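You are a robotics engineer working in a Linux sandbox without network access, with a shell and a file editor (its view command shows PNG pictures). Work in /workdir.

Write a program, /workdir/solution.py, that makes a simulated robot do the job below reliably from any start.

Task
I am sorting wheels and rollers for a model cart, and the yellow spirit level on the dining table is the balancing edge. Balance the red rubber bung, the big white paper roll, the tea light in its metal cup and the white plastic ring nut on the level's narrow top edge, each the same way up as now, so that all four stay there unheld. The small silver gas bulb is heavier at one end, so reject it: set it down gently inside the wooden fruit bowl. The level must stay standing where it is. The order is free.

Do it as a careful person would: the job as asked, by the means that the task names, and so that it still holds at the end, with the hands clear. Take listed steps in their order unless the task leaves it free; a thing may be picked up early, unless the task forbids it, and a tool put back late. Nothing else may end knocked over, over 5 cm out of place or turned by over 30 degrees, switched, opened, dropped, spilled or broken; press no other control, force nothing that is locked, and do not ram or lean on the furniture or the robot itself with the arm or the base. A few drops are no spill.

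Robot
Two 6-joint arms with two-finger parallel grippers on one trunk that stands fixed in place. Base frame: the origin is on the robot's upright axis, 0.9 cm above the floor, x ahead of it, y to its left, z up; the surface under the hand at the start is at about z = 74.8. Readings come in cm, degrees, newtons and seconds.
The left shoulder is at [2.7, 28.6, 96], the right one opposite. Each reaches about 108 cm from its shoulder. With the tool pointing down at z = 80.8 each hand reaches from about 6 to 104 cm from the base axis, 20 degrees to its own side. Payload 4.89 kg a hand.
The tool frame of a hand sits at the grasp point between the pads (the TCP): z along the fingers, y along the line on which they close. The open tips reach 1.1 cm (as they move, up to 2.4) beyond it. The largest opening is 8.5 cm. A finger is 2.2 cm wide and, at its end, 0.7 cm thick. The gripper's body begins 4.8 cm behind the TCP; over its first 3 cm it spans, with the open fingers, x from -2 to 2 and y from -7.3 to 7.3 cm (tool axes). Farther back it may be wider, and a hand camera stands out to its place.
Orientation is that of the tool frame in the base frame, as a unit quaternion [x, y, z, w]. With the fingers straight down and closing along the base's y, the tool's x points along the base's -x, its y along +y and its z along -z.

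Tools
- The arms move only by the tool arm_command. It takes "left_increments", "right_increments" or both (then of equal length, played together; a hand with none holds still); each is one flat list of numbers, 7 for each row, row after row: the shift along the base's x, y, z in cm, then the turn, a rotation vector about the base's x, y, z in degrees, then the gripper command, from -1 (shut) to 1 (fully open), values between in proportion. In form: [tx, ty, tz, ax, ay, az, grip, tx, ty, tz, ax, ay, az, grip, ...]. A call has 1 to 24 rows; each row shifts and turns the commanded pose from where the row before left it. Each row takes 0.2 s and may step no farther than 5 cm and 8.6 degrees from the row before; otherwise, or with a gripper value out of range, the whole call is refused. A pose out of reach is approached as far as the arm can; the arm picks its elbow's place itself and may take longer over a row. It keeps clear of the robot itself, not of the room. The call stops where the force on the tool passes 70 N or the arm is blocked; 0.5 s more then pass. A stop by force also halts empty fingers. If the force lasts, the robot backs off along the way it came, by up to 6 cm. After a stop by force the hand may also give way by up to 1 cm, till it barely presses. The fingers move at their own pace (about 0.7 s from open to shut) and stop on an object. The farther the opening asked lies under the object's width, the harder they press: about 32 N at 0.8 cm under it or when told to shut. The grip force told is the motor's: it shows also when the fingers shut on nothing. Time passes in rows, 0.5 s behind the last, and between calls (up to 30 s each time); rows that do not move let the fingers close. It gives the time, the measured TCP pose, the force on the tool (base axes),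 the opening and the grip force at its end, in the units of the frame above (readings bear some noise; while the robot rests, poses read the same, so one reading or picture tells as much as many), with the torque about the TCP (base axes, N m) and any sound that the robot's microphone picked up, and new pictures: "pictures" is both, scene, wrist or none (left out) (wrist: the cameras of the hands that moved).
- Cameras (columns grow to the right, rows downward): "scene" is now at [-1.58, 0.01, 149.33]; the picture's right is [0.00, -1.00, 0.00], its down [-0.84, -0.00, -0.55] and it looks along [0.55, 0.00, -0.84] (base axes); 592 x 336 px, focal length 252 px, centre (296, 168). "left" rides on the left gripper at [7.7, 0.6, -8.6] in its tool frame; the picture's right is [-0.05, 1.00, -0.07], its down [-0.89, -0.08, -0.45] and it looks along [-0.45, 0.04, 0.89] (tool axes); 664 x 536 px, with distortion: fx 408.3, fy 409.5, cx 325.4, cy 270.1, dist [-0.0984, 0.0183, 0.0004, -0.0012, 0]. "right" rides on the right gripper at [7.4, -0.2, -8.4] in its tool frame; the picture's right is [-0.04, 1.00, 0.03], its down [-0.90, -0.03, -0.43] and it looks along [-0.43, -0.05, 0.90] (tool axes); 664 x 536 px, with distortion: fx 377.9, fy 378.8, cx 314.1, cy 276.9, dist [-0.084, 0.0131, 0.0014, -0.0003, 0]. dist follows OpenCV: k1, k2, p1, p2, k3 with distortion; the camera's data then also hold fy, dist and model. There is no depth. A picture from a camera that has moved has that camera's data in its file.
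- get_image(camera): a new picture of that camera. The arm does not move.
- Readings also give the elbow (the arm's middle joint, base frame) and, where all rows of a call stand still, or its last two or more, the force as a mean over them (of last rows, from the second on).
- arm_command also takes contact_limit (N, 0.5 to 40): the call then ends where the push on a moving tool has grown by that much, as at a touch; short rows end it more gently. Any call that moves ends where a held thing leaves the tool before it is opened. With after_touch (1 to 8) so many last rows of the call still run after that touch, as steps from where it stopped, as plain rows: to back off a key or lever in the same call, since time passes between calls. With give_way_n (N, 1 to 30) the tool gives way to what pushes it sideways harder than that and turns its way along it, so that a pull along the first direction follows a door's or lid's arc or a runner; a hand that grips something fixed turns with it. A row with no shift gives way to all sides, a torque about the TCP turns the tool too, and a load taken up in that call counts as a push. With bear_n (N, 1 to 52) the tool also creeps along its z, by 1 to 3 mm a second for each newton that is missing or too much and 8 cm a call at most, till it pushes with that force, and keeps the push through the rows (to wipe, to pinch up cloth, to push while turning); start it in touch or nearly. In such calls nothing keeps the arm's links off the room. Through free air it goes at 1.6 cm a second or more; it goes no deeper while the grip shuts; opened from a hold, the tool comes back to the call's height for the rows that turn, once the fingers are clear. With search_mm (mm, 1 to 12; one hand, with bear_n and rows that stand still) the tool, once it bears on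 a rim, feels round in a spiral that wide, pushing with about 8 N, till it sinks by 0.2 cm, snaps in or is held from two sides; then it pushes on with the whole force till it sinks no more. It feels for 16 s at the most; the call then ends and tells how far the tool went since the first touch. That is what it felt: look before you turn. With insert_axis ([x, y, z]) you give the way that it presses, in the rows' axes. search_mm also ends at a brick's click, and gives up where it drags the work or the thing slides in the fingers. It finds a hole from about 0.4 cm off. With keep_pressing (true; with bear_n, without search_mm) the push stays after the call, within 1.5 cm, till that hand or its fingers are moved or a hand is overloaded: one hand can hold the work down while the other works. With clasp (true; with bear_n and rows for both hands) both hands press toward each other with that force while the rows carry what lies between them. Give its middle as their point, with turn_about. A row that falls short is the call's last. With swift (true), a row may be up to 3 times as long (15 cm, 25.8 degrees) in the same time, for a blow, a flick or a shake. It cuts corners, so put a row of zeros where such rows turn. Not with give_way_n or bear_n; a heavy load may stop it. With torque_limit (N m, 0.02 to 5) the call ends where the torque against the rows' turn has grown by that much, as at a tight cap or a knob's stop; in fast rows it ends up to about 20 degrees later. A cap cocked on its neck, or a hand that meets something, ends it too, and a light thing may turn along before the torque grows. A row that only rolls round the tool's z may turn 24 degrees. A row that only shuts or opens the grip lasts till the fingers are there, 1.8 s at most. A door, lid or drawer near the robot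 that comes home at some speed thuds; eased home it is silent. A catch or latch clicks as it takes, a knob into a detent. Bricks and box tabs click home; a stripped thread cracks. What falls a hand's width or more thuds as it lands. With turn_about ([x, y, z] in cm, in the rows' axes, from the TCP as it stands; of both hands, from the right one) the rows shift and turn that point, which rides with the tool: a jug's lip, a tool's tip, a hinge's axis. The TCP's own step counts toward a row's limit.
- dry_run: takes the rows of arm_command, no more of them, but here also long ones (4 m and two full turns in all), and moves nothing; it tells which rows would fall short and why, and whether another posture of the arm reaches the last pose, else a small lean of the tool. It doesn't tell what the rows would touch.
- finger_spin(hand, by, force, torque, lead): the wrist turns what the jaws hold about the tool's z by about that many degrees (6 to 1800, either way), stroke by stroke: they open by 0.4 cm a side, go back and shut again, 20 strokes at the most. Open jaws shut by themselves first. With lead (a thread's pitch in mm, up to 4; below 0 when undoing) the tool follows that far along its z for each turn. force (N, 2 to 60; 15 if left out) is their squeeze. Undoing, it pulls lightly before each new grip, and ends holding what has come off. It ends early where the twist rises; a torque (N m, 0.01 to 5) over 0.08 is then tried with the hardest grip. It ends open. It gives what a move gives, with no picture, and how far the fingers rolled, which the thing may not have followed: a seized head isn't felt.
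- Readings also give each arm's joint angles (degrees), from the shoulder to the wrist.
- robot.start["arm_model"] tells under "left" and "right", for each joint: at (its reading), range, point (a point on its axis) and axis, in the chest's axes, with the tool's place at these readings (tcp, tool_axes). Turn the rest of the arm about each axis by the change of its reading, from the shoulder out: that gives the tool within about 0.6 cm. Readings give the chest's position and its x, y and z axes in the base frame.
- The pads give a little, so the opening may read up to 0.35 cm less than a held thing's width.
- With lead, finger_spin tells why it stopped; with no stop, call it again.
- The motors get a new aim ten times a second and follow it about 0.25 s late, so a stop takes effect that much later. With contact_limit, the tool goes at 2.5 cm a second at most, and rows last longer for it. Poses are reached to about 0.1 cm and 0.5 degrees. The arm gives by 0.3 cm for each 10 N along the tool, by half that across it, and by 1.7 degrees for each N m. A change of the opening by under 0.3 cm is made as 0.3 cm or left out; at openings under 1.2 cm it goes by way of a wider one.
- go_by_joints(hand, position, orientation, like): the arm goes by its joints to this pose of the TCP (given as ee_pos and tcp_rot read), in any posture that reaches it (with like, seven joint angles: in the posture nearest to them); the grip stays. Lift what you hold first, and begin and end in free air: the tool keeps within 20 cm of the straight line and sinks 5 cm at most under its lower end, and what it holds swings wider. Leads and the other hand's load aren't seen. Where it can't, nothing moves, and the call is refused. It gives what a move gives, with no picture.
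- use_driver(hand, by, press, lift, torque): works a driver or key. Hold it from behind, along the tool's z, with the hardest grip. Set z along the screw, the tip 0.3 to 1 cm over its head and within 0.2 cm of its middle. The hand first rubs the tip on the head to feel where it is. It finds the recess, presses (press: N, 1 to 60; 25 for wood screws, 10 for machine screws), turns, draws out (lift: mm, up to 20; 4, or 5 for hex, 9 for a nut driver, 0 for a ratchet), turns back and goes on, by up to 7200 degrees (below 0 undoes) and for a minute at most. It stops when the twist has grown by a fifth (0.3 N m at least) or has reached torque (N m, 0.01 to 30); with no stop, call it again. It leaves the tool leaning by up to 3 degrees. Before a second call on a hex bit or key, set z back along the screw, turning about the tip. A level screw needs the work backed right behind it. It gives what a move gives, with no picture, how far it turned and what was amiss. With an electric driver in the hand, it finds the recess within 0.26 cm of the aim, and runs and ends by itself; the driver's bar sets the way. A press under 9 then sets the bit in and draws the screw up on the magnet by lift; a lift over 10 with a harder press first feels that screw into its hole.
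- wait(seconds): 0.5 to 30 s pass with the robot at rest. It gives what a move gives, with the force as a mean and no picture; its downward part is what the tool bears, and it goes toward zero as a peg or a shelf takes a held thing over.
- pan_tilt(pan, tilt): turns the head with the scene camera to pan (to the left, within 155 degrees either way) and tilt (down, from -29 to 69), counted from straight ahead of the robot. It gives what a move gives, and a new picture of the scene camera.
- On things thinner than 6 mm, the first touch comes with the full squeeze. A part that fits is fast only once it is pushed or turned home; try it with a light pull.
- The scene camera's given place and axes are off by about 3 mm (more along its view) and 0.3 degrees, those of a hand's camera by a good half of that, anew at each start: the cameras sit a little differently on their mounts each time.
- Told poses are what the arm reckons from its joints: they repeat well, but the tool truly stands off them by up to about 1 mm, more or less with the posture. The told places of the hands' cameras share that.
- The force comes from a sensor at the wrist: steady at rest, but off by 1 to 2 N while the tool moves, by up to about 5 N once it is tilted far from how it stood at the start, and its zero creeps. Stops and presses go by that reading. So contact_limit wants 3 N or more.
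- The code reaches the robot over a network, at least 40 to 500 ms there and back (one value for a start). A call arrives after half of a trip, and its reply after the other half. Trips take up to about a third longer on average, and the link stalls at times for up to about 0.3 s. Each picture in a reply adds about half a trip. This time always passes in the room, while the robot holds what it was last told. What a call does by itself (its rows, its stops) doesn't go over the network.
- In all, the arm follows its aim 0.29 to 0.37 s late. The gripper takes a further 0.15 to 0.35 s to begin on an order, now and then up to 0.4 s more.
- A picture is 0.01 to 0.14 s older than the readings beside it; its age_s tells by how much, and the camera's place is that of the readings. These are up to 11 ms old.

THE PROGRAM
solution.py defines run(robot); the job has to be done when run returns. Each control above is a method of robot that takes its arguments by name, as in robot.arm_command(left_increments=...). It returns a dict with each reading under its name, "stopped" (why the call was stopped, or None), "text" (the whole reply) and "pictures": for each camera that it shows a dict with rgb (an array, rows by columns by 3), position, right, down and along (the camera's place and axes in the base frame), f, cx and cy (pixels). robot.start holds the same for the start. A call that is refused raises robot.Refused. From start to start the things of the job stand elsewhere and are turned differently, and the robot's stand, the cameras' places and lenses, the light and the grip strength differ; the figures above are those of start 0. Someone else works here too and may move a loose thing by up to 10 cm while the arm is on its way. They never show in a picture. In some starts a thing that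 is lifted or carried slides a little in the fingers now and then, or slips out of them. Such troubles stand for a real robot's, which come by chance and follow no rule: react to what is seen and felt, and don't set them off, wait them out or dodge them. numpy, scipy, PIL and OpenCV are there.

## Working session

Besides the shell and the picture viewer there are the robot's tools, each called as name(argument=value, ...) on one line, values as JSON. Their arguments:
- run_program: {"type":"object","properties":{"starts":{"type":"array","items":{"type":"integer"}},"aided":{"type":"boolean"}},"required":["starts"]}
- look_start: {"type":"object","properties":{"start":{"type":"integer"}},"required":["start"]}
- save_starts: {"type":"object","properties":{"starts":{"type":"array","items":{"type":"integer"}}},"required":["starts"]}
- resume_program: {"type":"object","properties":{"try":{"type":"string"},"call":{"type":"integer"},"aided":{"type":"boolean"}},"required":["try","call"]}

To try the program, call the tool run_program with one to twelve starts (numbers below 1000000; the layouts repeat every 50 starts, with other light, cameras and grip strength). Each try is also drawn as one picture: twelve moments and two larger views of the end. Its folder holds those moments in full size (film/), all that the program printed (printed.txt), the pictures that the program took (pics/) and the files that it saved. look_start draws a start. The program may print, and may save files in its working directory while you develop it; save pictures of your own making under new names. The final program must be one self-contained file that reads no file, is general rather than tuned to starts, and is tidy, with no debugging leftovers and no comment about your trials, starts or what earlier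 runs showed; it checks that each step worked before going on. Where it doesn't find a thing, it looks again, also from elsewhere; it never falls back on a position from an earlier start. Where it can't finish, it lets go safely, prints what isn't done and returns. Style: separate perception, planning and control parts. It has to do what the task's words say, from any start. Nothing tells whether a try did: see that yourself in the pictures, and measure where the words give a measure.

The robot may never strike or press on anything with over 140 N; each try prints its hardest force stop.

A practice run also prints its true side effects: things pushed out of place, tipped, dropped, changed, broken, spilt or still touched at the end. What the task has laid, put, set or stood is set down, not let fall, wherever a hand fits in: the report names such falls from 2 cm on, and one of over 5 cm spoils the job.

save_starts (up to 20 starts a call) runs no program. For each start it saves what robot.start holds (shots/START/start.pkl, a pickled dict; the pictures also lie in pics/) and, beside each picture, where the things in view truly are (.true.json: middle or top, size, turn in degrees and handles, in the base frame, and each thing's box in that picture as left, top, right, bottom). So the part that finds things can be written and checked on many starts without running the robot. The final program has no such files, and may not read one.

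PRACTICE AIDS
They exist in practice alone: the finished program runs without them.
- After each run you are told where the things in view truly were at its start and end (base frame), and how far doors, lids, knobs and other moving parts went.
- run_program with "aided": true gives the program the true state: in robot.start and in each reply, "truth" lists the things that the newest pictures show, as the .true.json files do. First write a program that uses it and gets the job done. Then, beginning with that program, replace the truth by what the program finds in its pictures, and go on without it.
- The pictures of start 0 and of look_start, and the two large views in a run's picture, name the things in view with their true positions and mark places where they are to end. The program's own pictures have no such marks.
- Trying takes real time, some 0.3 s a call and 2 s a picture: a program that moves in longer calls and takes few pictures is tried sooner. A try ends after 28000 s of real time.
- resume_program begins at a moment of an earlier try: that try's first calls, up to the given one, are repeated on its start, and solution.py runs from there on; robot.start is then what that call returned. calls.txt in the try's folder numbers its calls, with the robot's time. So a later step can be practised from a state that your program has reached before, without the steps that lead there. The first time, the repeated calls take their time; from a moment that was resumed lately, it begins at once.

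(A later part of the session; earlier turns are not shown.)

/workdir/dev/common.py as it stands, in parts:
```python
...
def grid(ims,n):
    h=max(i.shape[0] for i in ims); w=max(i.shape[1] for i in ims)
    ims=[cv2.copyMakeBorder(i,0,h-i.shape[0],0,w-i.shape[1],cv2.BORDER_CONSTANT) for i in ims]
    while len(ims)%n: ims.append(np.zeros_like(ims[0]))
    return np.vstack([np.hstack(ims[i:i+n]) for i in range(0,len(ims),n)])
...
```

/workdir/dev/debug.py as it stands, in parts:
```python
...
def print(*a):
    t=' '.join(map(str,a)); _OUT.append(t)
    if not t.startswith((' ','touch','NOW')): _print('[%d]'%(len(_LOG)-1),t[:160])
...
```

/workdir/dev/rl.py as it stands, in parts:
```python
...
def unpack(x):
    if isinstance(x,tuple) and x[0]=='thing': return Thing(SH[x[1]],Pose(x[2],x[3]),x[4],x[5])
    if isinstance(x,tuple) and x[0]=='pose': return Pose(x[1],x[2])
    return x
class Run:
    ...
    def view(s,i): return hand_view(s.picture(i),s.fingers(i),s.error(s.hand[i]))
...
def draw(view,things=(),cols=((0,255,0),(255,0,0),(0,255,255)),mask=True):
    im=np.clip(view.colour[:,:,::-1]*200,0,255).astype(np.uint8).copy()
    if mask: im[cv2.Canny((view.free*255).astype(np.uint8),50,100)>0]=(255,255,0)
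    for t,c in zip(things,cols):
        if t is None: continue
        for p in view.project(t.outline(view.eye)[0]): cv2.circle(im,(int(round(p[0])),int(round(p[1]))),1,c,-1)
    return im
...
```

```bash
cd /workdir/dev && cat p5_plan.py
```

```text
# ======================================================================================
# Planning
# ======================================================================================

FULL_OPENING = 8.5
TAKING_ROOM = 1.2               # between each finger and a thing before the grip
LEAVING_ROOM = 0.7              # and after it
LOOK_HEIGHT = 11.0              # of the hand over its grasp at the first close look
WANTED_CLEARANCE = 3.0
LEAST_CLEARANCE = 0.3
HOVER = 2.5                     # a carried thing's height over the level or the bowl's rim
TOP_HEIGHT = 120.0              # from here on, the fingers pass over everything on the table


class Trouble(Exception):
    """A step can't be planned or didn't go as planned."""


def tool_rotation(yaw, lean=0.0):
    """The tool pointing down, leant about the line on which it closes, then turned."""
    return turn(Z, yaw) @ turn(Y, 180 + lean)


@dataclass(frozen=True, eq=False)
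class Postures:
    joints: np.ndarray          # from the top of the hand back to the shoulder
    yaw: np.ndarray             # the hand's heading, counted so that it never passes its stop
    slack: np.ndarray           # distance from the nearest limit of reach


@dataclass(frozen=True)
class Arm:
    name: str
    side: int                   # 1 on the left, -1 on the right
    upper_arm, forearm, offset, wrist, hand = 42.5, 39.2, 13.4, 10.0, 24.2

    @property
    def rest(self):
        return Pose(np.array([36, 45 * self.side, TOP_HEIGHT + 2]), tool_rotation(0))

    def postures(self, poses):
        base = np.array([6, 42 * self.side, 96])
        tool_x, _, tool_z = np.array([pose.rotation for pose in poses]).transpose(2, 0, 1)
        top = np.array([pose.position for pose in poses]) - self.hand * tool_z
        x, y, _ = (top - base).T
        swing = np.arctan2(y, x) + self.side * np.arcsin(np.minimum(self.offset / np.hypot(x, y), 1))
        left = np.outer(np.cos(swing), Y) - np.outer(np.sin(swing), X)
        inward = -self.side * self.offset * left
        link = unit(np.cross(tool_z, left))
        wrist = top - self.wrist * link - inward
        span = np.linalg.norm(wrist - base, axis=1, keepdims=True)
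        along = (self.upper_arm ** 2 - self.forearm ** 2 + span ** 2) / (2 * span)
        up = np.sqrt(np.maximum(self.upper_arm ** 2 - along ** 2, 0))
        elbow = base + (along * (wrist - base) + up * np.cross(wrist - base, left)) / span
        roll = np.arctan2((np.cross(link, tool_x) * tool_z).sum(axis=1), -(link * tool_x).sum(axis=1))
        slack = np.min([81.0 - span[:, 0], span[:, 0] - 20.0, 10 * (3.0 - abs(roll)),
                        20 * (1.1 + self.side * swing)], axis=0)
        joints = np.stack([top, wrist + inward, wrist, elbow, elbow + inward, base + inward], axis=1)
        return Postures(joints, np.degrees(swing + roll), slack)

    def spheres(self, poses, hand):
        """Centres, for each pose, and radii of spheres that enclose the hand and the arm."""
        joints = self.postures(poses).joints
        knots = np.cumsum([0, 3, 4, 10, 2, 6])
        shares = np.array([np.interp(range(knots[-1] + 1), knots, row) for row in np.eye(6)]).T
        centres = np.array([pose.to_world(hand[:, :3]) for pose in poses])
        radii = shares @ (5.2, 5.5, 5.0, 6.0, 6.5, 6.5)
        return np.hstack([centres, shares @ joints]), np.hstack([hand[:, 3], radii])

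    def between(self, start, goal, stride):
        """Poses on the straight way to a goal; the hand turns the way that its stop allows."""
        twist = np.diff(self.postures([start, goal]).yaw)[0]
        shift, lean = start.way_to(goal.turned(turn(Z, -twist)))
        count = int(max(np.linalg.norm(shift) / stride, (abs(twist) + np.linalg.norm(lean)) / 8)) + 1
        shares = np.arange(1, count + 1)[:, None] / count
        rotations = turn(Z, shares * twist) @ turn(lean, shares) @ start.rotation
        return [Pose(*pose) for pose in zip(start.position + shares * shift, rotations)]


LEFT, RIGHT = ARMS = Arm("left", 1), Arm("right", -1)


def chair_side(table):
    """Points that fence off the table's side left of the robot, where chairs stand."""
    points = np.array(list(product(range(0, 50, 2), range(57, 80, 2), [table.height])))
    points = points[[table.inset(point) < 0 for point in points]]
    return np.vstack([points + rise * Z for rise in range(0, 31, 3)])


class Space:
    """The room that an arm has while the other one rests, with its opening and its load."""

    def __init__(self, scene, arm, opening, load=None, ignore=()):
        self.arm, self.floor = arm, scene.table.height
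        self.hand = Fingers(opening).spheres()
        if load:
            self.hand = np.vstack([self.hand, np.pad(spread(load.surface(), 40), ((0, 0), (0, 1)))])
        other = RIGHT if arm is LEFT else LEFT
        solids = [thing.surface() for shape, thing in scene.things.items()
                  if shape not in ignore and not (load and shape is load.shape)]
        self.obstacles = [(cKDTree(points), margin) for points, margin in (
            (np.vstack([chair_side(scene.table), *solids]), 0.0),
            (scene.things[HOOK].surface(), 1.0),
            (other.spheres([other.rest], Fingers(FULL_OPENING).spheres())[0][0], 7.0))]

    def clearance(self, poses):
        """For each pose, the distance to the nearest obstacle or limit of reach."""
        centres, radii = self.arm.spheres(poses, self.hand)
        gaps = np.where(radii > 1.5, centres[..., 2] - self.floor, np.inf)
        for tree, margin in self.obstacles:
            bound = radii.max() + margin + WANTED_CLEARANCE
            gaps = np.minimum(gaps, tree.query(centres, distance_upper_bound=bound)[0] - margin)
        return np.minimum((gaps - radii).min(axis=1), self.arm.postures(poses).slack)

    def descent_risk(self, poses, height, slant=0):
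        """The risk of coming down to each pose from some height."""
        risks = np.zeros(len(poses))
        for rise in np.linspace(0, height, int(height / 4) + 2):
            left = np.flatnonzero(risks < np.inf)
            if len(left):
                clearance = self.clearance([raised(poses[i], rise, slant) for i in left])
                risks[left] = np.maximum(risks[left], risk(clearance))
        return risks


def raised(pose, rise, slant=0):
    """A pose higher up; with slant 1 the hand backs off the way that it leans."""
    return pose.shifted(rise * (Z - slant * pose.rotation[:, 2] * (1, 1, 0)))


def spread(points, count):
    """Some of the points, as far from each other as they can be."""
    chosen, distances = [], np.linalg.norm(points - points.mean(axis=0), axis=1)
    for _ in range(count):
        chosen.append(points[distances.argmax()])
        distances = np.minimum(distances, np.linalg.norm(points - chosen[-1], axis=1))
    return np.array(chosen)


def risk(clearance, least=LEAST_CLEARANCE):
    return np.where(clearance < least, np.inf, np.maximum(WANTED_CLEARANCE - clearance, 0) ** 2)


def waypoints(pose):
    """Poses above and around a pose by way of which the hand may leave it."""
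    headroom = max(TOP_HEIGHT - pose.position[2], 0)
    above = [raised(pose, rise, slant) for rise, slant in product((3, 6, 10, 16, 25), (0, 1))
             if rise < headroom]
    upright = Pose(pose.position, tool_rotation(heading(pose.rotation[:, 1]) - 90))
    centres = [pose, raised(pose, min(6, headroom)), raised(upright, headroom)]
    around = [centre.shifted(turn(Z, angle) @ X * distance)
              for centre, distance, angle in product(centres, (8, 20), range(0, 360, 45))]
    return above + centres[-1:] + around


def plan_path(space, start, goal, stride):
    """A short, low path that keeps clear; a leg is checked only once a path would use it."""
    ends = space.clearance([start, goal])
    least, allowance = min(LEAST_CLEARANCE, ends.min() - 0.3), risk(ends.min(), -np.inf) / 2
    nodes = waypoints(start) + waypoints(goal)
    nodes = [start, goal, *compress(nodes, space.clearance(nodes) > least)]
    positions = np.array([node.position for node in nodes]) * (1, 1, 2)
    costs = 3 + np.linalg.norm(positions - positions[:, None], axis=2)
    legs = {}
    while len(legs) < 1500:
        total, before = dijkstra(costs, indices=0, return_predecessors=True)
        if total[1] == np.inf:
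            break
        route = [(before[1], 1)]
        while route[0][0]:
            route.insert(0, (before[route[0][0]], route[0][0]))
        if all(leg in legs for leg in route):
            return [pose for leg in route for pose in legs[leg]]
        for i, j in set(route) - set(legs):
            legs[i, j] = space.arm.between(nodes[i], nodes[j], stride)
            risks = risk(space.clearance(space.arm.between(nodes[i], nodes[j], 1.5)), least)
            costs[i, j] += 1.5 * np.maximum(risks - allowance, 0).sum()
    raise Trouble("there is no free way for the arm")


def viewing_pose(arm, eye, target):
    """A pose within reach in which the hand's camera looks from about the eye at a target."""
    camera, sight = np.array([7.7, 0, -8.6]), np.array([-0.3, 0, 0.95])
    poses = []
    for yaw in sorted(steps(150, 30), key=abs):
        tilt, _ = Rotation.align_vectors(unit(target - eye), tool_rotation(yaw) @ sight)
        rotation = tilt.as_matrix() @ tool_rotation(yaw)
        poses.append(Pose(eye - rotation @ camera, rotation))
    return poses[np.minimum(arm.postures(poses).slack, WANTED_CLEARANCE).argmax()]


def opening_around(shape, room=TAKING_ROOM):
    return min(2 * (shape.radius + room), FULL_OPENING)


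def grasp_pose(thing, rotation):
    """The tool's pose with the thing deep between the pads and the tips clear of its base."""
    middle = thing.pose.to_world(thing.shape.balance * Z)
    tips = thing.position[2] - thing.height / 2 + max(0.3, thing.height - 3.5)
    tips += 0.9 * abs(rotation[2, 0])
    depth = (tips - middle[2]) / rotation[2, 2] - Fingers(2 * thing.shape.radius).tip
    return Pose(middle + depth * rotation[:, 2], rotation)


def grasp_families(thing):
    """Sets of grasps; those of one set hold the thing in the same way."""
    leans = steps(60 if thing.lying and thing.shape in WHEELS else 30, 10)
    yaw_sets = ([[heading(thing.axis)], [heading(-thing.axis)]] if thing.lying
                else [range(0, 360, 10)])
    return [[grasp_pose(thing, tool_rotation(yaw, lean)) for yaw in yaws]
            for lean, yaws in product(leans, yaw_sets)]


def in_hand(thing, tool):
    """The thing with its pose in the tool's frame."""
    return replace(thing, pose=tool.inverse() @ thing.pose)


def setting_pose(load, foot, yaw):
    """The tool's pose that stands a held wheel on a point, or lays the held bulb there."""
    if load.shape in WHEELS:
        up, height = load.axis, load.shape.length
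    else:
        up, height = np.cross(Y, load.axis) * np.sign(load.axis[0]), 2 * load.shape.radius
    rotation = tool_rotation(yaw, np.degrees(np.arctan2(up[0], -up[2])))
    return Pose(foot + height / 2 * Z - rotation @ load.position, rotation)


@dataclass(frozen=True, eq=False)
class Place:
    """A point of the level or the bowl to set a thing on, and the hand's heading there."""
    base: object
    point: np.ndarray
    yaw: float
    approach: float             # height from which the thing comes straight down
    penalty: float = 0.0

    def tool_pose(self, scene, load):
        frame = scene.things[self.base].pose
        return setting_pose(load, frame.to_world(self.point), heading(frame.rotation[:, 0]) + self.yaw)


def places(shape):
    """Wheels are held across the level, so that the fingers centre them on its edge."""
    if shape in WHEELS:
        return [Place(LEVEL, np.array([end * along, 0, LEVEL.height]), yaw, HOVER, penalty)
                for along, penalty in ((6.3, 0), (12.2, 1.5), (18.1, 0))
                for end, yaw in product((-1, 1), (0, 180))]
    return [Place(BOWL, turn(Z, angle) @ X * radius + BOWL.floor * Z, yaw,
                  BOWL.rims[0][0] - BOWL.floor + HOVER)
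            for radius, angle, yaw in product((2.2, 4.0), range(0, 360, 30), range(0, 360, 20))]


def place_costs(scene, arm, load, options, starts):
    """What it costs to bring the load from each start to each place."""
    space = Space(scene, arm, opening_around(load.shape, LEAVING_ROOM), load, ignore=[LEVEL])
    poses = [place.tool_pose(scene, load) for place in options]
    costs = (space.descent_risk(poses, options[0].approach, 1) + lean_cost(poses[0])
             + [place.penalty for place in options])
    twist = arm.postures(poses).yaw - arm.postures(starts).yaw[:, None]
    way = flat_distance([[start.position] for start in starts], [pose.position for pose in poses])
    return costs + abs(twist) / 300 + way / 50


def lean_cost(pose):
    steepness = -pose.rotation[2, 2]
    return 8 * (1 - steepness) if steepness > 0.45 else np.inf


@dataclass(frozen=True, eq=False)
class Transfer:
    cost: float
    arm: Arm
    rotation: np.ndarray        # of the tool at the grasp
    place: Place


def plan_transfer(scene, thing):
    """The arm, grasp and place that leave the most room."""
    plans, options = [], places(thing.shape)
    for arm in ARMS:
        space = Space(scene, arm, opening_around(thing.shape), ignore=[thing.shape])
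        for grasps in sorted(grasp_families(thing), key=lambda family: lean_cost(family[0])):
            costs = space.descent_risk(grasps, LOOK_HEIGHT) + lean_cost(grasps[0])
            if costs.min() + 0.5 < min([np.inf] + [plan.cost for plan in plans]):
                load = in_hand(thing, grasps[0])
                costs = costs[:, None] + place_costs(scene, arm, load, options, grasps)
                i, j = np.unravel_index(costs.argmin(), costs.shape)
                plans.append(Transfer(costs[i, j], arm, grasps[i].rotation, options[j]))
    best = min(plans, key=lambda plan: plan.cost, default=None)
    if not best or best.cost == np.inf:
        raise Trouble("no arm has room to take it to its place")
    return best
```

```bash
cd /workdir/dev && cat p6_control.py debug.py rl.py build.sh
```

```text
# ======================================================================================
# Control
# ======================================================================================

TOUCH = 4.0                     # newtons
FREE_STRIDE, LOADED_STRIDE = 3.5, 2.0
SURVEY_SPOTS = {LEFT: ((45, 45), (66, 45), (66, 15), (45, 15)),
                RIGHT: ((45, -8), (66, -8), (66, -38), (45, -38))}


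class Hand:
    """Moves one arm and tells what it senses."""

    def __init__(self, robot, arm):
        self.robot, self.arm, self.readings = robot, arm, robot.start
        self.opening = FULL_OPENING
        self.load = None
        self.camera_errors = []

    def reading(self, name):
        return self.readings[f"{self.arm.name}_{name}"]

    @property
    def pose(self):
        return Pose(np.array(self.reading("ee_pos"), float),
                    Rotation.from_quat(self.reading("tcp_rot")).as_matrix())

    @property
    def width(self):
        return float(np.clip(self.reading("grip_width"), 0, FULL_OPENING))

    def follow(self, path, **options):
        """Goes through some poses, a row each; returns why it stopped early, if it did."""
        grip = 2 * self.opening / FULL_OPENING - 1
        for first in range(0, len(path), 24):
            poses = [self.pose, *path[first:first + 24]]
            rows = [np.r_[(*a.way_to(b), grip)] for a, b in zip(poses, poses[1:])]
            increments = {f"{self.arm.name}_increments": np.ravel(rows).tolist()}
            self.readings = self.robot.arm_command(**increments, **options)
            if self.readings["stopped"]:
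                return self.readings["stopped"]
        return None

    def line_to(self, goal, stride):
        return self.arm.between(self.pose, goal, stride)

    def move(self, path, **options):
        """Follows a path that has to be free."""
        stopped = self.follow(path, **options)
        shift, rotation = self.pose.way_to(path[-1])
        if stopped or np.linalg.norm(shift) > 1.0 or np.linalg.norm(rotation) > 5:
            raise Trouble(f"the {self.arm.name} arm stopped short ({stopped or 'out of reach'})")

    def set_opening(self, opening):
        self.opening = opening
        self.follow([self.pose] * 4)

    def grip(self, shape):
        """Shuts in short steps, as a long one ends in a hard squeeze, till the hold is firm."""
        first, step, firm = (0.25, 0.05, 3.2) if shape.fragile else (0.38, 0.32, 9.0)
        self.set_opening(2 * shape.radius + 1.0)
        for opening in 2 * shape.radius + np.arange(first, -1.0, -step):
            if step < 0.3:      # the fingers make no shorter move than that, so they back off first
                self.set_opening(opening + 0.38)
            self.set_opening(opening)
            print("   grip", round(self.opening, 2), self.width, self.reading("gripper_force"))
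            if self.reading("gripper_force") > firm:
                break

    def look(self, calibrate=False):
        self.follow([self.pose], pictures="wrist")
        picture = self.readings["pictures"][self.arm.name]
        fingers = Thing(Fingers(self.width), self.pose)
        if calibrate:
            self.camera_errors.append(camera_error(picture, fingers))
        return hand_view(picture, fingers, np.median(self.camera_errors, axis=0))


class Job:
    def __init__(self, robot):
        self.hands = {arm: Hand(robot, arm) for arm in ARMS}
        self.scene = None

    def travel(self, hand, goal):
        space = Space(self.scene, hand.arm, max(hand.width, hand.opening), hand.load)
        hand.move(plan_path(space, hand.pose, goal, LOADED_STRIDE if hand.load else FREE_STRIDE))

    def rest(self, hand):
        if np.linalg.norm(hand.pose.position - hand.arm.rest.position) > 1.5:
            self.travel(hand, hand.arm.rest)

    def free_hand(self, arm):
        """An arm's hand, with the other one out of its way."""
        self.rest(self.hands[RIGHT if arm is LEFT else LEFT])
        return self.hands[arm]

    def survey(self):
        views = []
        for hand in self.hands.values():
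            hand.move(hand.line_to(raised(hand.pose, TOP_HEIGHT - hand.pose.position[2]), FREE_STRIDE))
            hand.move(hand.line_to(hand.arm.rest, FREE_STRIDE))
        for arm in (RIGHT, LEFT):
            hand = self.hands[arm]
            for spot in SURVEY_SPOTS[arm]:
                hand.move(hand.line_to(Pose(np.r_[spot, TOP_HEIGHT], tool_rotation(0, 15)), FREE_STRIDE))
                views.append(hand.look(calibrate=True))
            hand.move(hand.line_to(hand.arm.rest, FREE_STRIDE))
        table = find_table(views)
        level, bowl = find_level(views, table), find_bowl(views, table)
        hook_views = []
        for aside in (-7, 7):
            eye = np.r_[bowl.position[:2] + (-6, aside), TOP_HEIGHT + 12]
            hand.move(hand.line_to(viewing_pose(hand.arm, eye, bowl.position + 22 * Z), FREE_STRIDE))
            hook_views.append(hand.look())
        self.scene = Scene(table, {LEVEL: level, BOWL: bowl, HOOK: find_hook(hook_views, bowl)})
        self.scene.things.update(find_small_things(views, self.scene))

    def reach_around(self, shape):
        """Brings open fingers around a thing, following it if it is moved meanwhile."""
        thing = self.scene.things[shape]
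        plan = plan_transfer(self.scene, thing)
        hand = self.free_hand(plan.arm)
        hand.opening = opening_around(shape)
        self.travel(hand, raised(grasp_pose(thing, plan.rotation), LOOK_HEIGHT))
        for rise, stride, options in ((thing.height + 1, 1.5, {}), (0, 0.3, {"contact_limit": TOUCH})):
            seen = track([hand.look()], self.scene.things[shape], 1.8)
            if not seen:
                raise Trouble("it is not where it was")
            self.scene.things[shape] = seen
            rotation = plan.rotation
            if seen.lying:
                rotation = turn(Z, (heading(seen.axis) - heading(thing.axis) + 90) % 180 - 90) @ rotation
            hand.move(hand.line_to(raised(grasp_pose(seen, rotation), rise), stride), **options)
        return hand, plan.place

    def check_load(self, hand):
        view = hand.look()
        if hand.reading('gripper_force') < 1:
            hand.load = None
            raise Trouble("it is not in the fingers")
        track_load(view, hand.pose, hand.load)
        return view

    def take(self, hand, shape):
        hand.grip(shape)
        hand.look()
        hand.load = in_hand(self.scene.things[shape], hand.pose)
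        hand.move(hand.line_to(raised(hand.pose, ROLL.length + 1), 1.0))
        self.check_load(hand)

    def set_down(self, hand, place):
        scene = self.scene
        self.travel(hand, raised(place.tool_pose(scene, hand.load), place.approach, 1))
        for _ in range(3):
            view = self.check_load(hand)
            if place.base is LEVEL:
                scene.things[LEVEL] = track_level([view], scene.things[LEVEL])
            goal = place.tool_pose(scene, hand.load)
            above = raised(goal, place.approach, 1)
            if flat_distance(above.position, hand.pose.position) < 0.3:
                break
            hand.move(hand.line_to(above, 0.5))
        near, below = raised(goal, 0.7, 1), raised(goal, -0.8, 1)
        touched = hand.follow(hand.line_to(near, 0.4) + hand.arm.between(near, below, 0.1),
                              contact_limit=TOUCH)
        print("touch", touched, np.round(hand.pose.position - goal.position, 2), hand.reading("force"))
        shape = hand.load.shape
        scene.things[shape] = replace(hand.load, pose=goal @ hand.load.pose)
        hand.set_opening(opening_around(shape, LEAVING_ROOM))
        hand.load = None
        hand.move(hand.line_to(raised(hand.pose, max(place.approach, shape.length + 2), 1), 1.0))
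        track([hand.look()], scene.things[shape], 1.0)

    def work(self):
        self.survey()
        todo = [BULB, *WHEELS]
        for shape in todo:
            try:
                hand, place = self.reach_around(shape)
                self.take(hand, shape)
                self.set_down(hand, place)
            except Trouble as trouble:
                print("TROUBLE", shape.name, trouble)
                for hand in self.hands.values():
                    if hand.pose.position[2] < 115:
                        hand.look()
                        hand.load = None
                        hand.set_opening(opening_around(shape))
                        self.travel(hand, raised(hand.pose, max(0, 97 - hand.pose.position[2])))
                        hand.look()
                print("NOW", _T[_NAMES[shape]])
                if todo.count(shape) < 3 and (shape is BULB or _T[_NAMES[shape]]["tilt"] < 10):
                    todo.append(shape)
                    self.scene.things[shape] = find_small_things([], self.scene)[shape]
        for hand in self.hands.values():
            self.rest(hand)
            hand.opening = FULL_OPENING
        self.survey()


def run(robot):
    Job(robot).work()


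# ---------------------------------------------------------------- debug wrapper
import pickle as _pickle, time as _time, traceback as _tb
_NAMES={BUNG:'rubber bung',ROLL:'new tag roll',TEA_LIGHT:'tea light',NUT:'tap back nut',BULB:'gas bulb',LEVEL:'spirit level',BOWL:'fruit bowl',HOOK:'fruit bowl'}
_T={}; _LOG=[]; _OUT=[]; _print=print
def print(*a):
    t=' '.join(map(str,a)); _OUT.append(t)
    if not t.startswith((' ','touch','NOW')): _print('[%d]'%(len(_LOG)-1),t[:160])
class _Proxy:
    def __init__(s,r):
        s._r=r; s.start=r.start; s.Refused=r.Refused; s._keep('start',{},r.start)
    def _keep(s,name,kw,rep):
        d={k:v for k,v in rep.items() if k!='pictures'}
        d['pictures']={c:{k:v for k,v in p.items() if k!='rgb'} for c,p in (rep.get('pictures') or {}).items()}
        d['call']=name; d['kw']=kw; d['stack']=[f.name for f in _tb.extract_stack()[-8:-2]]; _LOG.append(d)
        for t in rep.get('truth') or []:
            if 'centre' in t: _T[t['name']]=t
    def __getattr__(s,name):
        f=getattr(s._r,name)
        def call(**kw):
            rep=f(**kw); s._keep(name,kw,rep); return rep
        return call
def _err(t):
    if t is None: return 'None'
    T=_T.get(_NAMES[t.shape])
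    if not T: return '%s at %s sc%.2f'%(t.shape.name,t.position.round(2),t.score)
    c=np.array(T['centre'],float)
    if t.shape in(LEVEL,BOWL,HOOK): c[2]=T['foot_top_z'][0]
    a=''
    if t.shape is BULB: a='a%.0f'%((heading(t.axis)-T['yaw']+270)%360-180)
    if t.shape is HOOK: a='a%.0f'%((heading(t.pose.rotation[:,0])-T['yaw']+180)%360-180)
    if t.shape is LEVEL: a='a%.1f'%((heading(t.pose.rotation[:,0])-T['yaw']+90)%180-90)
    return '%s e%s %s sc%.2f tilt %.0f/%s'%(t.shape.name,(t.position-c).round(2),a,t.score,np.degrees(np.arccos(np.clip(t.axis[2],-1,1))),T['tilt'])
def _pack(x):
    if isinstance(x,Thing): return ('thing',x.shape.name,x.position,x.pose.rotation,x.scale,x.score)
    if isinstance(x,Pose): return ('pose',x.position,x.rotation)
    if isinstance(x,(int,float,str)): return x
def _wrap(name,show):
    f=globals().get(name)
    if f is None: return
    def g(*a,**k):
        t0=_time.time(); r=f(*a,**k)
        _LOG[-1].setdefault('perc',[]).append((name,[_pack(x) for x in a],_pack(r)))
        print('  [%d] %s: %s (%.1fs)'%(len(_LOG)-1,name,show(r,*a),_time.time()-t0)); return r
    globals()[name]=g
if 'find_small_things' not in globals():
    def find_small_things(views,scene):
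        return {sh:Thing(sh,Pose(np.r_[_T[n]['centre'][:2],_T[n]['centre'][2]+scene.table.height-_T['spirit level']['foot_top_z'][0]],turn(Z,_T[n]['yaw']-90)@turn(Y,90) if sh is BULB else np.eye(3))) for sh,n in list(_NAMES.items())[:5]}
for _n in('find_level','find_bowl','find_hook','track','track_level','track_bowl','track_base','search_near'): _wrap(_n,lambda r,*a:_err(r))
_wrap('find_small_things',lambda r,*a:'\n      '+'\n      '.join(_err(t) for t in r.values()))
_wrap('find_table',lambda r,*a:'%.2f vs %s'%(r.height,_T.get('spirit level',{}).get('foot_top_z')))
_wrap('track_load',lambda r,v,tool,load:'None' if r is None else 'moved %s '%(r.position-load.position).round(2)+_err(replace(r,pose=tool@r.pose))+' w%.2f'%min(_LOG[-1]['left_grip_width'] if _LOG[-1]['left_ee_pos'][2]<115 else 9,_LOG[-1]['right_grip_width'] if _LOG[-1]['right_ee_pos'][2]<115 else 9))
_wrap('plan_transfer',lambda r,sc,t,*a:'%s %s cost %.1f lean %.0f at %s'%(t.shape.name,r.arm.name,r.cost,np.degrees(np.arcsin(r.rotation[2,0])),r.place.point.round(1)))
_run=run
def run(robot):
    try: _run(_Proxy(robot))
    except Exception as e: _OUT.append(_tb.format_exc()); _print('CRASH',repr(e),[(f.name,f.lineno) for f in _tb.extract_tb(e.__traceback__)[-3:]])
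    finally:
        _pickle.dump(_LOG,open('log.pkl','wb')); open('out.txt','w').write('\n'.join(_OUT)+'\n')
"""run logs"""
from common import *
from sol import *
import sys,time
SH={s.name:s for s in (*WHEELS,BULB,LEVEL,BOWL,HOOK)}
NAMES={BUNG:'rubber bung',ROLL:'new tag roll',TEA_LIGHT:'tea light',NUT:'tap back nut',BULB:'gas bulb',LEVEL:'spirit level',BOWL:'fruit bowl',HOOK:'fruit bowl'}
def unpack(x):
    if isinstance(x,tuple) and x[0]=='thing': return Thing(SH[x[1]],Pose(x[2],x[3]),x[4],x[5])
    if isinstance(x,tuple) and x[0]=='pose': return Pose(x[1],x[2])
    return x
class Run:
    def __init__(s,name):
        s.name=name; s.L=pickle.load(open(f'/workdir/runs/{name}/log.pkl','rb')); s.files={}; s.hand={}; s.T=[]; T={}
        for h in('left','right'):
            F=sorted(glob.glob(f'/workdir/runs/{name}/pics/*_{h}.png')); I=[i for i,d in enumerate(s.L) if h in d['pictures']]
            assert len(F)==len(I),(name,h,len(F),len(I))
            for i,f in zip(I,F):
                if i: s.files[i]=f; s.hand[i]=h
        for d in s.L:
            T={**T,**{t['name']:t for t in d.get('truth') or [] if 'centre' in t}}; s.T.append(T)
        s.files=dict(sorted(s.files.items())); s._err={}
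    def picture(s,i): return {**s.L[i]['pictures'][s.hand[i]],'rgb':cv2.imread(s.files[i])[:,:,::-1].copy()}
    def tool(s,i,h=None): h=h or s.hand[i]; d=s.L[i]; return Pose(np.array(d[h+'_ee_pos']),Rotation.from_quat(d[h+'_tcp_rot']).as_matrix())
    def width(s,i): return min(s.L[i][s.hand[i]+'_grip_width'],8.5)
    def fingers(s,i): return Thing(Fingers(s.width(i)),s.tool(i))
    def error(s,h):
        f=f'/workdir/dev/cache/{s.name}_{h}.npy'
        if h not in s._err:
            if not os.path.exists(f): np.save(f,np.median([camera_error(s.picture(i),s.fingers(i)) for i in [i for i in s.files if s.hand[i]==h][:4]],0))
            s._err[h]=np.load(f)
        return s._err[h]
    def view(s,i): return hand_view(s.picture(i),s.fingers(i),s.error(s.hand[i]))
    def calls(s,fn):
        return [(i,[unpack(x) for x in a],unpack(r)) for i,d in enumerate(s.L) for n,a,r in d.get('perc',[]) if n==fn]
    def true(s,i,sh):
        t=s.T[i][NAMES[sh]]; c=np.array(t['centre'],float)
        if sh in(LEVEL,BOWL,HOOK): c[2]=t['foot_top_z'][0]
        return Thing(sh,Pose(c,turn(Z,t['yaw']-90)@turn(Y,90) if sh is BULB else turn(Z,t['yaw'])))
def runs(*pats): return [os.path.basename(os.path.dirname(f)) for p in pats for f in sorted(glob.glob(f'/workdir/runs/{p}/log.pkl'))]
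def draw(view,things=(),cols=((0,255,0),(255,0,0),(0,255,255)),mask=True):
    im=np.clip(view.colour[:,:,::-1]*200,0,255).astype(np.uint8).copy()
    if mask: im[cv2.Canny((view.free*255).astype(np.uint8),50,100)>0]=(255,255,0)
    for t,c in zip(things,cols):
        if t is None: continue
        for p in view.project(t.outline(view.eye)[0]): cv2.circle(im,(int(round(p[0])),int(round(p[1]))),1,c,-1)
    return im
def crop(view,im,point,r,size=220,text=''):
    p=view.project(np.array([point]))[0]; k=size/(2*r*view.resolution(point))
    o=cv2.warpAffine(im,np.float32([[k,0,size/2-k*p[0]],[0,k,size/2-k*p[1]]]),(size,size),flags=cv2.INTER_CUBIC)
    cv2.putText(o,text,(2,12),0,.42,(0,0,0),3); cv2.putText(o,text,(2,12),0,.42,(0,255,255),1); return o
cd /workdir/dev; cat p[0-9]_*.py > sol.py
if [ "$1" = debug ]; then cat sol.py debug.py > ../solution.py; fi
if [ "$1" = final ]; then cp sol.py ../solution.py; fi
```

```bash
cd /workdir/dev && cat common.py mont.py t_id.py t_survey.py t_slide.py showlog.py; ls /workdir/runs; cat /workdir/runs/011_start12/out.txt | cut -c1-150 | head -120
```

```text
import json,pickle,os,numpy as np,cv2
def truth(s):
    seen={}
    for c in ['scene','left','right']:
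        for t in json.load(open(f'/workdir/shots/{s}/pics/000_{c}.true.json'))['things']:
            seen[t['name']+('_top' if 'top' in t else '')]=t
    return seen
def start(s): return pickle.load(open(f'/workdir/shots/{s}/start.pkl','rb'))
def starts(): return sorted(int(x) for x in os.listdir('/workdir/shots'))
def grid(ims,n):
    h=max(i.shape[0] for i in ims); w=max(i.shape[1] for i in ims)
    ims=[cv2.copyMakeBorder(i,0,h-i.shape[0],0,w-i.shape[1],cv2.BORDER_CONSTANT) for i in ims]
    while len(ims)%n: ims.append(np.zeros_like(ims[0]))
    return np.vstack([np.hstack(ims[i:i+n]) for i in range(0,len(ims),n)])
def pic(path):
    p=json.load(open(path+'.json'))
    for k in('position','right','down','along','dist'):
        if k in p: p[k]=np.array(p[k],float)
    p['rgb']=cv2.imread(path+'.png')[:,:,::-1].copy(); return p
def project(p,X):
    d=X-p['position']; z=d@p['along']; x=d@p['right']/z; y=d@p['down']/z
    k1,k2,p1,p2,k3=p.get('dist',np.zeros(5)); r2=x*x+y*y; g=1+r2*(k1+r2*(k2+r2*k3))
    xd=x*g+2*p1*x*y+p2*(r2+2*x*x); yd=y*g+p1*(r2+2*y*y)+2*p2*x*y
    return np.stack([p['f']*xd+p['cx'],p.get('fy',p['f'])*yd+p['cy']],-1)
def plane(p,o,u,v,ur,vr,res,gridcm=0):
    a,b=np.meshgrid(np.arange(ur[0],ur[1],res),np.arange(vr[0],vr[1],res))
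    X=np.array(o)+a[...,None]*np.array(u)+b[...,None]*np.array(v)
    m=project(p,X).astype(np.float32)
    im=cv2.remap(p['rgb'][:,:,::-1],m[...,0],m[...,1],cv2.INTER_CUBIC)
    if gridcm:
        ov=im.copy()
        for x in np.arange(np.ceil(ur[0]/gridcm)*gridcm,ur[1],gridcm):
            c=int(round((x-ur[0])/res)); cv2.line(ov,(c,0),(c,9999),(255,255,0)); cv2.putText(im,f'{x:g}',(c+1,10),0,.35,(0,255,0));cv2.putText(ov,f'{x:g}',(c+1,10),0,.35,(0,255,0))
        for y in np.arange(np.ceil(vr[0]/gridcm)*gridcm,vr[1],gridcm):
            c=int(round((y-vr[0])/res)); cv2.line(ov,(0,c),(9999,c),(255,255,0)); cv2.putText(im,f'{y:g}',(0,c-1),0,.35,(0,255,0));cv2.putText(ov,f'{y:g}',(0,c-1),0,.35,(0,255,0))
        im=cv2.addWeighted(im,.7,ov,.3,0)
    return im
import glob
def pics(run,cam):
    return [pic(f[:-4]) for f in sorted(glob.glob(f'/workdir/runs/{run}/pics/*_{cam}.png'))]
import sys; from common import *
d=sys.argv[1]; n=int(sys.argv[2]); sc=float(sys.argv[3])
ims=[cv2.resize(cv2.imread(f'{d}/{x}.png'),None,fx=sc,fy=sc,interpolation=cv2.INTER_AREA if sc<1 else cv2.INTER_CUBIC) for x in sys.argv[5:]]
cv2.imwrite(sys.argv[4],grid(ims,n))
from t_survey import *
N={'rubber bung':BUNG,'new tag roll':ROLL,'tea light':TEA_LIGHT,'tap back nut':NUT,'gas bulb':BULB}
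def go(s):
    T=truth(s);V=load(f'004_start{s}');tb=find_table(V);bw=find_bowl(V,tb);t0=time.time();V=[ClothView(v,tb) for v in V]
    sp=[x for x in busy_spots(V,tb) if flat_distance(x,bw.position)>13][:20]
    out=f'{s} n={len(sp)} '+str([(int(np.argmin(d)),round(float(min(d)),1)) for n in N for d in [flat_distance(sp,np.array(T[n]['centre']))]])+'\n'
    for n,sh in N.items():
        F=[]
        for x in sp:
            v=nearest(V,x)
            if v: t=fit_thing(v,resting(sh,x,sh is BULB),3. if sh is not BULB else 2.1); F.append((t,colour_of(v[:3],t)))
        F.sort(key=lambda e:-e[0].score); c=np.array(T[n]['centre'])
        g=[e for e in F if flat_distance(e[0].position,c)<1.5][:1]; b=[e for e in F if flat_distance(e[0].position,c)>2.5][:2]
        def who(t): k=min((k for k in T if 'centre' in T[k]),key=lambda k:flat_distance(t.position,np.array(T[k]['centre']))); return k[-4:]+'%.0f'%flat_distance(t.position,np.array(T[k]['centre']))
        f=lambda e:'%.2f s%.2f [%.2f %.2f %.2f]'%(e[0].score,e[0].scale,*e[1])
        out+='  %-5s'%n[-4:]+(f(g[0])+' e%.2f'%flat_distance(g[0][0].position,c)+(' a%.0f'%((heading(g[0][0].axis)-T[n]['yaw']+270)%360-180) if sh is BULB else '') if g else 'MISSED')+' | '+' | '.join(f(e)+who(e[0]) for e in b[:1+(sh is BULB)])+'\n'
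    return out+'  t %.1f'%(time.time()-t0)
if __name__=='__main__':
    from multiprocessing import Pool
    for o in Pool(2).map(go,S): print(o)
from common import *
from sol import *
import time,sys
def load(run):
    log=pickle.load(open(f'/workdir/runs/{run}/log.pkl','rb')); V=[]
    for h in('left','right'):
        P=pics(run,h)[1:]
        F=[Thing(Fingers(d[h+'_grip_width']),Pose(np.array(d[h+'_ee_pos']),Rotation.from_quat(d[h+'_tcp_rot']).as_matrix())) for d in log[-4:]]
        err=np.median([camera_error(p,f) for p,f in zip(P,F)],0)
        V+=[hand_view(p,f,err) for p,f in zip(P,F)]
    return V
S=[0,2,3,5,8,9,11,12,16,17,18,19]
if __name__=='__main__':
  ims=[]
  for s in S:
    T=truth(s); t0=time.time(); V=load(f'004_start{s}'); t1=time.time()
    tb=find_table(V); t2=time.time(); lv=find_level(V,tb); bw=find_bowl(V,tb); hk=find_hook(nearest(V,bw.surface())+[View(pics(f'004_start{s}','scene')[1])],bw); t3=time.time()
    sp=busy_spots(V,tb,[lv,bw]); t4=time.time()
    print(s,'dz %.2f'%(tb.height-T['gas bulb']['foot_top_z'][0]),'weave %.1f'%tb.weave,'lv',np.round((lv.position-T['spirit level']['centre'])[:2],2),round((heading(lv.pose.rotation[:,0])-T['spirit level']['yaw']+90)%180-90,1),'%.3f %.2f'%(lv.scale,lv.score),
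      'bowl',np.round((bw.position-T['fruit bowl_top']['top'])[:2],2),'%.3f %.2f'%(bw.scale,bw.score),'hook',round((heading(hk.pose.rotation[:,0])-T['fruit bowl_top']['yaw']+180)%360-180,1),'%.2f'%hk.score,len(sp),np.round(np.diff([t0,t1,t2,t3,t4]),1))
    out=[]
    for n in['rubber bung','new tag roll','tea light','tap back nut','gas bulb']:
        d=[flat_distance(x,np.array(T[n]['centre'])) for x,b in sp]; i=int(np.argmin(d)); out.append('%d:%.1f/%.2f'%(i,d[i],-sp[i][1]))
    print('     ',out)
    g=plane_grid(tb.height,.33)[::-1,::-1]; fl,fr=laid_flat(V,[v.colour for v in V],g); im=np.clip((fl*fr[...,None]).sum(0)/(fr.sum(0)[...,None]+1e-3)*200,0,255).astype(np.uint8)[:,:,::-1].copy()
    px=lambda q:(int((g[0,0,1]-q[1])/.33),int((g[0,0,0]-q[0])/.33))
    cv2.polylines(im,[np.array([px(q) for q in tb.border[:,0]])],True,(0,255,0))
    for x,b in sp: cv2.circle(im,px(x),int(-b*25),(255,0,0))
    ims.append(im)
  cv2.imwrite('/tmp/a.png',grid(ims,4))
from rl import *
for n in runs(*sys.argv[1:]):
    R=Run(n); ref=None; out=[]
    for i,d in enumerate(R.L):
        h='left' if 'left_increments' in d['kw'] else 'right'
        if i and d[h+'_gripper_force']>1.5:
            tool=R.tool(i,h); sh=min((*WHEELS,BULB),key=lambda s:np.linalg.norm(R.true(i,s).position-tool.position)); p=tool.to_local(R.true(i,sh).position)
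            tl=R.T[i][NAMES[sh]]['tilt']; yw=R.T[i][NAMES[sh]]['yaw']-heading(tool.rotation[:,1])
            if ref is not None and ref[0] is sh and 'grip' not in d['stack'] and (np.linalg.norm(p-ref[1])>.22 or abs(tl-ref[2])>3): out.append('%d %s %s %s tilt %d>%d yaw %d'%(i,sh.name,d['stack'][-3],(p-ref[1]).round(1),ref[2],tl,(yw-ref[3]+180)%360-180))
            ref=(sh,p,tl,yw)
        else: ref=None
    if out: print(n,out)
import pickle,sys,numpy as np
L=pickle.load(open(f'/workdir/runs/{sys.argv[1]}/log.pkl','rb')); a,b=int(sys.argv[2]),int(sys.argv[3]); name=sys.argv[4] if len(sys.argv)>4 else None
for i,d in enumerate(L):
    if a<=i<=b:
        h='left' if 'left_increments' in d['kw'] else 'right'; r=np.array(d['kw'].get(h+'_increments',[0]*7)).reshape(-1,7)
        T=[(t['centre'],t['yaw'],t['tilt']) for t in d.get('truth') or [] if name and name in t['name'] and 'centre' in t]
        if 'time_s' in d: print(i,'%.1f'%d['time_s'],h[0],'/'.join(x for x in d['stack'][-3:-1]),len(r),'g%.2f'%((r[-1,6]+1)*4.25),d[h+'_ee_pos'],'w',d[h+'_grip_width'],d[h+'_gripper_force'],'F',d[h+'_force'],T or '',(d['stopped'] or '')[:110])
003_start14
004_start0
004_start11
004_start12
004_start16
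004_start17
004_start18
004_start19
004_start2
004_start3
004_start5
004_start8
004_start9
005_start0
005_start1
006_start1
007_start1
008_start1
009_start1
010_start0
010_start2
010_start3
010_start4
010_start5
010_start6
011_start10
011_start11
011_start12
011_start13
011_start15
011_start17
011_start26
011_start27
011_start31
011_start7
011_start8
011_start9
  [22] find_table: 76.05 vs [76.3, 81.5] (0.5s)
  [22] find_level: spirit level e[ 0.23  0.01 -0.25] a-0.3 sc0.72 tilt 0/0 (0.4s)
  [22] find_bowl: fruit bowl e[-0.09  0.08 -0.25]  sc0.54 tilt 0/0 (0.2s)
  [26] find_hook: banana hook e[-0.09  0.08 -0.25] a0 sc0.39 tilt 0/0 (0.1s)
  [26] find_small_things: 
      rubber bung e[ 0.    0.   -0.25]  sc0.00 tilt 0/0
      paper roll e[ 0.    0.   -0.25]  sc0.00 tilt 0/0
      tea light e[ 0.    0.   -0.25]  sc0.00 tilt 0/0
      ring nut e[ 0.    0.   -0.25]  sc0.00 tilt 0/0
      gas bulb e[ 0.    0.   -0.25] a0 sc0.00 tilt 90/0 (0.0s)
  [26] plan_transfer: gas bulb left cost 6.2 lean 30 at [-3.5  2.   1.2] (1.7s)
  [28] track: gas bulb e[-0.3  -0.22 -0.25] a1 sc0.46 tilt 90/0 (0.1s)
  [30] track: gas bulb e[-0.26 -0.4  -0.25] a0 sc0.47 tilt 90/0 (0.1s)
   grip 2.22 2.23 0.0
   grip 1.9 1.8 1.1
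   grip 1.58 1.8 17.6
  [38] track_load: moved [-0.45 -0.1   0.97] gas bulb e[-0.01 -0.33 -1.32] a0 sc0.42 tilt 76/18 w1.80 (0.1s)
  [40] track_load: moved [-0.3 -0.   0.8] gas bulb e[-0.   -0.28 -1.05] a-1 sc0.46 tilt 73/18 w1.80 (0.1s)
touch stopped in row 19 (left hand): the force on the tool changed by as much as was asked; the commanded pose now lies on the row's line, as far alon
  [45] track: gas bulb e[ 0.35 -0.2  -0.23] a0 sc0.64 tilt 90/18 (0.1s)
  [45] plan_transfer: ring nut right cost 0.7 lean -0 at [-18.1   0.    5.2] (0.2s)
  [48] track: ring nut e[ 0.12  0.12 -0.25]  sc0.72 tilt 0/0 (0.0s)
  [50] track: ring nut e[ 0.08  0.2  -0.25]  sc0.48 tilt 0/0 (0.0s)
   grip 4.14 4.13 0.3
   grip 3.82 3.84 0.2
   grip 3.5 3.77 17.9
  [58] track_load: moved [ 0.12  0.03 -0.27] ring nut e[ 0.02  0.04 -0.01]  sc0.70 tilt 0/0 w3.77 (0.1s)
TROUBLE ring nut the right arm stopped short (stopped in row 17 (right hand): the held thing left the tool; the commanded pose is now the measured one
NOW {'name': 'tap back nut', 'centre': [73.2, -19.9, 76.9], 'size': [3.8, 3.3, 1.2], 'yaw': 147.0, 'tilt': 0, 'foot_top_z': [76.3, 77.5]}
  [63] find_small_things: 
      rubber bung e[ 0.    0.   -0.25]  sc0.00 tilt 0/0
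      paper roll e[ 0.    0.   -0.25]  sc0.00 tilt 0/0
      tea light e[ 0.    0.   -0.25]  sc0.00 tilt 0/0
      ring nut e[ 0.    0.   -0.25]  sc0.00 tilt 0/0
      gas bulb e[ 0.    0.   -0.25] a0 sc0.00 tilt 90/18 (0.0s)
  [63] plan_transfer: tea light left cost 0.4 lean -0 at [6.3 0.  5.2] (0.2s)
  [66] track: tea light e[-0.04  0.12 -0.25]  sc0.69 tilt 0/0 (0.0s)
  [68] track: tea light e[-0.04  0.2  -0.25]  sc0.54 tilt 0/0 (0.0s)
   grip 3.97 4.01 0.0
   grip 3.92 3.89 0.1
   grip 3.87 3.89 0.0
   grip 3.82 3.79 0.0
   grip 3.77 3.79 0.0
   grip 3.72 3.77 1.8
   grip 3.67 3.77 3.2
   grip 3.62 3.77 3.1
   grip 3.57 3.77 4.9
  [91] track_load: moved [ 0.98  0.   -1.22] tea light e[-0.15 -0.78  1.03]  sc0.38 tilt 10/0 w3.77 (0.0s)
  [93] track_load: moved [ 0.12 -0.08 -0.2 ] tea light e[-0.01  0.05 -0.  ]  sc0.60 tilt 2/0 w3.77 (0.0s)
  [93] track_level: spirit level e[-0.03 -0.01 -0.25] a-0.5 sc0.03 tilt 0/0 (0.0s)
touch stopped in row 16 (left hand): the force on the tool changed by as much as was asked; the commanded pose now lies on the row's line, as far alon
  [97] track: tea light e[-0.05  0.27 -0.3 ]  sc0.58 tilt 0/0 (0.0s)
  [97] plan_transfer: rubber bung left cost 0.5 lean -0 at [-6.3  0.   5.2] (0.2s)
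  [99] track: rubber bung e[ 0.    0.12 -0.25]  sc0.74 tilt 0/0 (0.0s)
  [101] track: rubber bung e[ 0.04  0.12 -0.25]  sc0.71 tilt 0/0 (0.0s)
   grip 3.94 3.91 0.0
   grip 3.62 3.6 0.0
   grip 3.3 3.48 4.4
   grip 2.98 3.41 16.8
  [110] track_load: moved [ 0.5  -0.    1.65] rubber bung e[-0.4   0.05 -1.92]  sc0.36 tilt 9/0 w3.41 (0.0s)
  [112] track_load: moved [-0.03 -0.08  0.23] rubber bung e[ 0.03  0.18 -0.2 ]  sc0.69 tilt 0/0 w3.36 (0.0s)
  [112] track_level: spirit level e[ 0.04 -0.   -0.25] a-0.5 sc0.29 tilt 0/0 (0.0s)
touch stopped in row 10 (left hand): the force on the tool changed by as much as was asked; the commanded pose now lies on the row's line, as far alon
  [116] track: rubber bung e[ 0.01  0.12 -0.25]  sc0.67 tilt 0/0 (0.0s)
  [116] plan_transfer: paper roll right cost 0.5 lean -0 at [-18.1   0.    5.2] (0.3s)
  [119] track: paper roll e[ 0.04  0.12 -0.25]  sc0.75 tilt 0/0 (0.0s)
  [121] track: paper roll e[ 0.04  0.16 -0.25]  sc0.61 tilt 0/0 (0.0s)
   grip 6.38 6.41 0.0
   grip 6.06 6.07 0.2
   grip 5.74 5.95 18.2
  [129] track_load: moved [0.95 0.08 1.25] paper roll e[-0.06 -0.78  0.8 ]  sc0.29 tilt 8/0 w5.93 (0.1s)
  [131] track_load: moved [0.3  0.03 1.88] paper roll e[ 0.   -0.12  0.17]  sc0.46 tilt 2/1 w5.93 (0.1s)
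  [131] track_level: spirit level e[-1.22 -0.07 -0.25] a-1.3 sc0.11 tilt 0/0 (0.0s)
  [133] track_load: moved [0.27 0.05 1.88] paper roll e[ 0.02 -0.07  0.17]  sc0.44 tilt 2/1 w5.93 (0.1s)
  [133] track_level: spirit level e[-2.49 -0.18 -0.25] a-1.2 sc0.10 tilt 0/0 (0.0s)
  [135] track_load: moved [ 0.23 -0.    1.95] paper roll e[ 0.02 -0.04  0.1 ]  sc0.47 tilt 1/1 w5.93 (0.1s)
  [135] track_level: spirit level e[-2.59 -0.18 -0.25] a-1.4 sc0.10 tilt 0/0 (0.0s)
touch stopped in row 3 (right hand): the force on the tool changed by as much as was asked; the commanded pose now lies on the row's line, as far alon
  [139] track: None (0.1s)
  [139] plan_transfer: ring nut right cost 5.5 lean -20 at [18.1  0.   5.2] (0.1s)
  [141] track: ring nut e[ 0.26  0.02 -0.25]  sc0.39 tilt 0/0 (0.0s)
  [143] track: None (0.0s)
TROUBLE ring nut it is not where it was
NOW {'name': 'tap back nut', 'centre': [72.8, -20.1, 76.9], 'size': [3.8, 3.3, 1.2], 'yaw': 158.0, 'tilt': 0, 'foot_top_z': [76.3, 77.5]}
  [147] find_small_things: 
      rubber bung e[ 0.    0.   -0.25]  sc0.00 tilt 0/0
      paper roll e[ 0.    0.   -0.25]  sc0.00 tilt 0/68
      tea light e[ 0.    0.   -0.25]  sc0.00 tilt 0/0
      ring nut e[ 0.    0.   -0.25]  sc0.00 tilt 0/0
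      gas bulb e[ 0.    0.   -0.25] a0 sc0.00 tilt 90/18 (0.0s)
  [147] plan_transfer: ring nut right cost 4.1 lean -20 at [18.1  0.   5.2] (0.1s)
  [149] track: ring nut e[ 0.26  0.   -0.25]  sc0.38 tilt 0/0 (0.0s)
  [151] track: None (0.0s)
TROUBLE ring nut it is not where it was
NOW {'name': 'tap back nut', 'centre': [72.8, -20.1, 76.9], 'size': [3.8, 3.3, 1.2], 'yaw': 158.0, 'tilt': 0, 'foot_top_z': [76.3, 77.5]}
  [178] find_table: 76.05 vs [76.3, 81.5] (0.5s)
  [178] find_level: spirit level e[ 0.25  0.01 -0.25] a-0.2 sc0.55 tilt 0/0 (0.4s)
  [178] find_bowl: fruit bowl e[-0.09  0.08 -0.25]  sc0.52 tilt 0/0 (0.1s)
  [182] find_hook: banana hook e[-0.09  0.08 -0.25] a0 sc0.40 tilt 0/0 (0.1s)
  [182] find_small_things: 
      rubber bung e[ 0.    0.   -0.25]  sc0.00 tilt 0/0
      paper roll e[ 0.    0.   -0.25]  sc0.00 tilt 0/69
      tea light e[ 0.    0.   -0.25]  sc0.00 tilt 0/0
      ring nut e[ 0.    0.   -0.25]  sc0.00 tilt 0/0
      gas bulb e[ 0.    0.   -0.25] a0 sc0.00 tilt 90/18 (0.0s)
```

```bash
cd /workdir/dev && cat > show.py <<'E'
"""show.py RUN ncol scale i j k : pictures with found (green) and true (blue) outlines"""
from rl import *
R=Run(sys.argv[1]); n=int(sys.argv[2]); sc=float(sys.argv[3]); ims=[]
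for a in sys.argv[4:]:
    if ':' in a: R=Run(a.split(':')[0]); a=a.split(':')[1]
    i=int(a); v=R.view(i)
    found=[unpack(r) for f,_,r in R.L[i].get('perc',[]) if isinstance(r,tuple) and r[0]=='thing' and 'load' not in f]
    im=draw(v,found,[(0,255,0)]*len(found),mask=False) if not os.environ.get('RAW') else draw(v,mask=False)
    im=cv2.resize(im,None,fx=sc,fy=sc,interpolation=cv2.INTER_AREA); cv2.putText(im,'%s %d'%(R.name[4:],i),(3,14),0,.5,(0,255,255),1); ims.append(im)
cv2.imwrite('/tmp/a.png',grid(ims,n))
E
python show.py 011_start12 3 0.75 93 112 127 129 131 139 141 143 62; python -c "
from rl import *
print(list(Run('011_start12').files))"
```

```text
[6, 8, 10, 12, 15, 17, 19, 21, 24, 26, 28, 30, 36, 38, 40, 45, 48, 50, 56, 58, 60, 63, 66, 68, 89, 91, 93, 97, 99, 101, 108, 110, 112, 116, 119, 121, 127, 129, 131, 133, 135, 139, 141, 143, 144, 147, 149, 151, 152, 155, 162, 164, 166, 168, 171, 173, 175, 177, 180, 182]Traceback (most recent call last):
  File "/workdir/dev/show.py", line 6, in <module>
    i=int(a); v=R.view(i)
                ~~~~~~^^^
  File "/workdir/dev/rl.py", line 32, in view
    def view(s,i): return hand_view(s.picture(i),s.fingers(i),s.error(s.hand[i]))
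                                    ~~~~~~~~~^^^
  File "/workdir/dev/rl.py", line 22, in picture
    def picture(s,i): return {**s.L[i]['pictures'][s.hand[i]],'rgb':cv2.imread(s.files[i])[:,:,::-1].copy()}
                                                   ~~~~~~^^^
KeyError: 62
```

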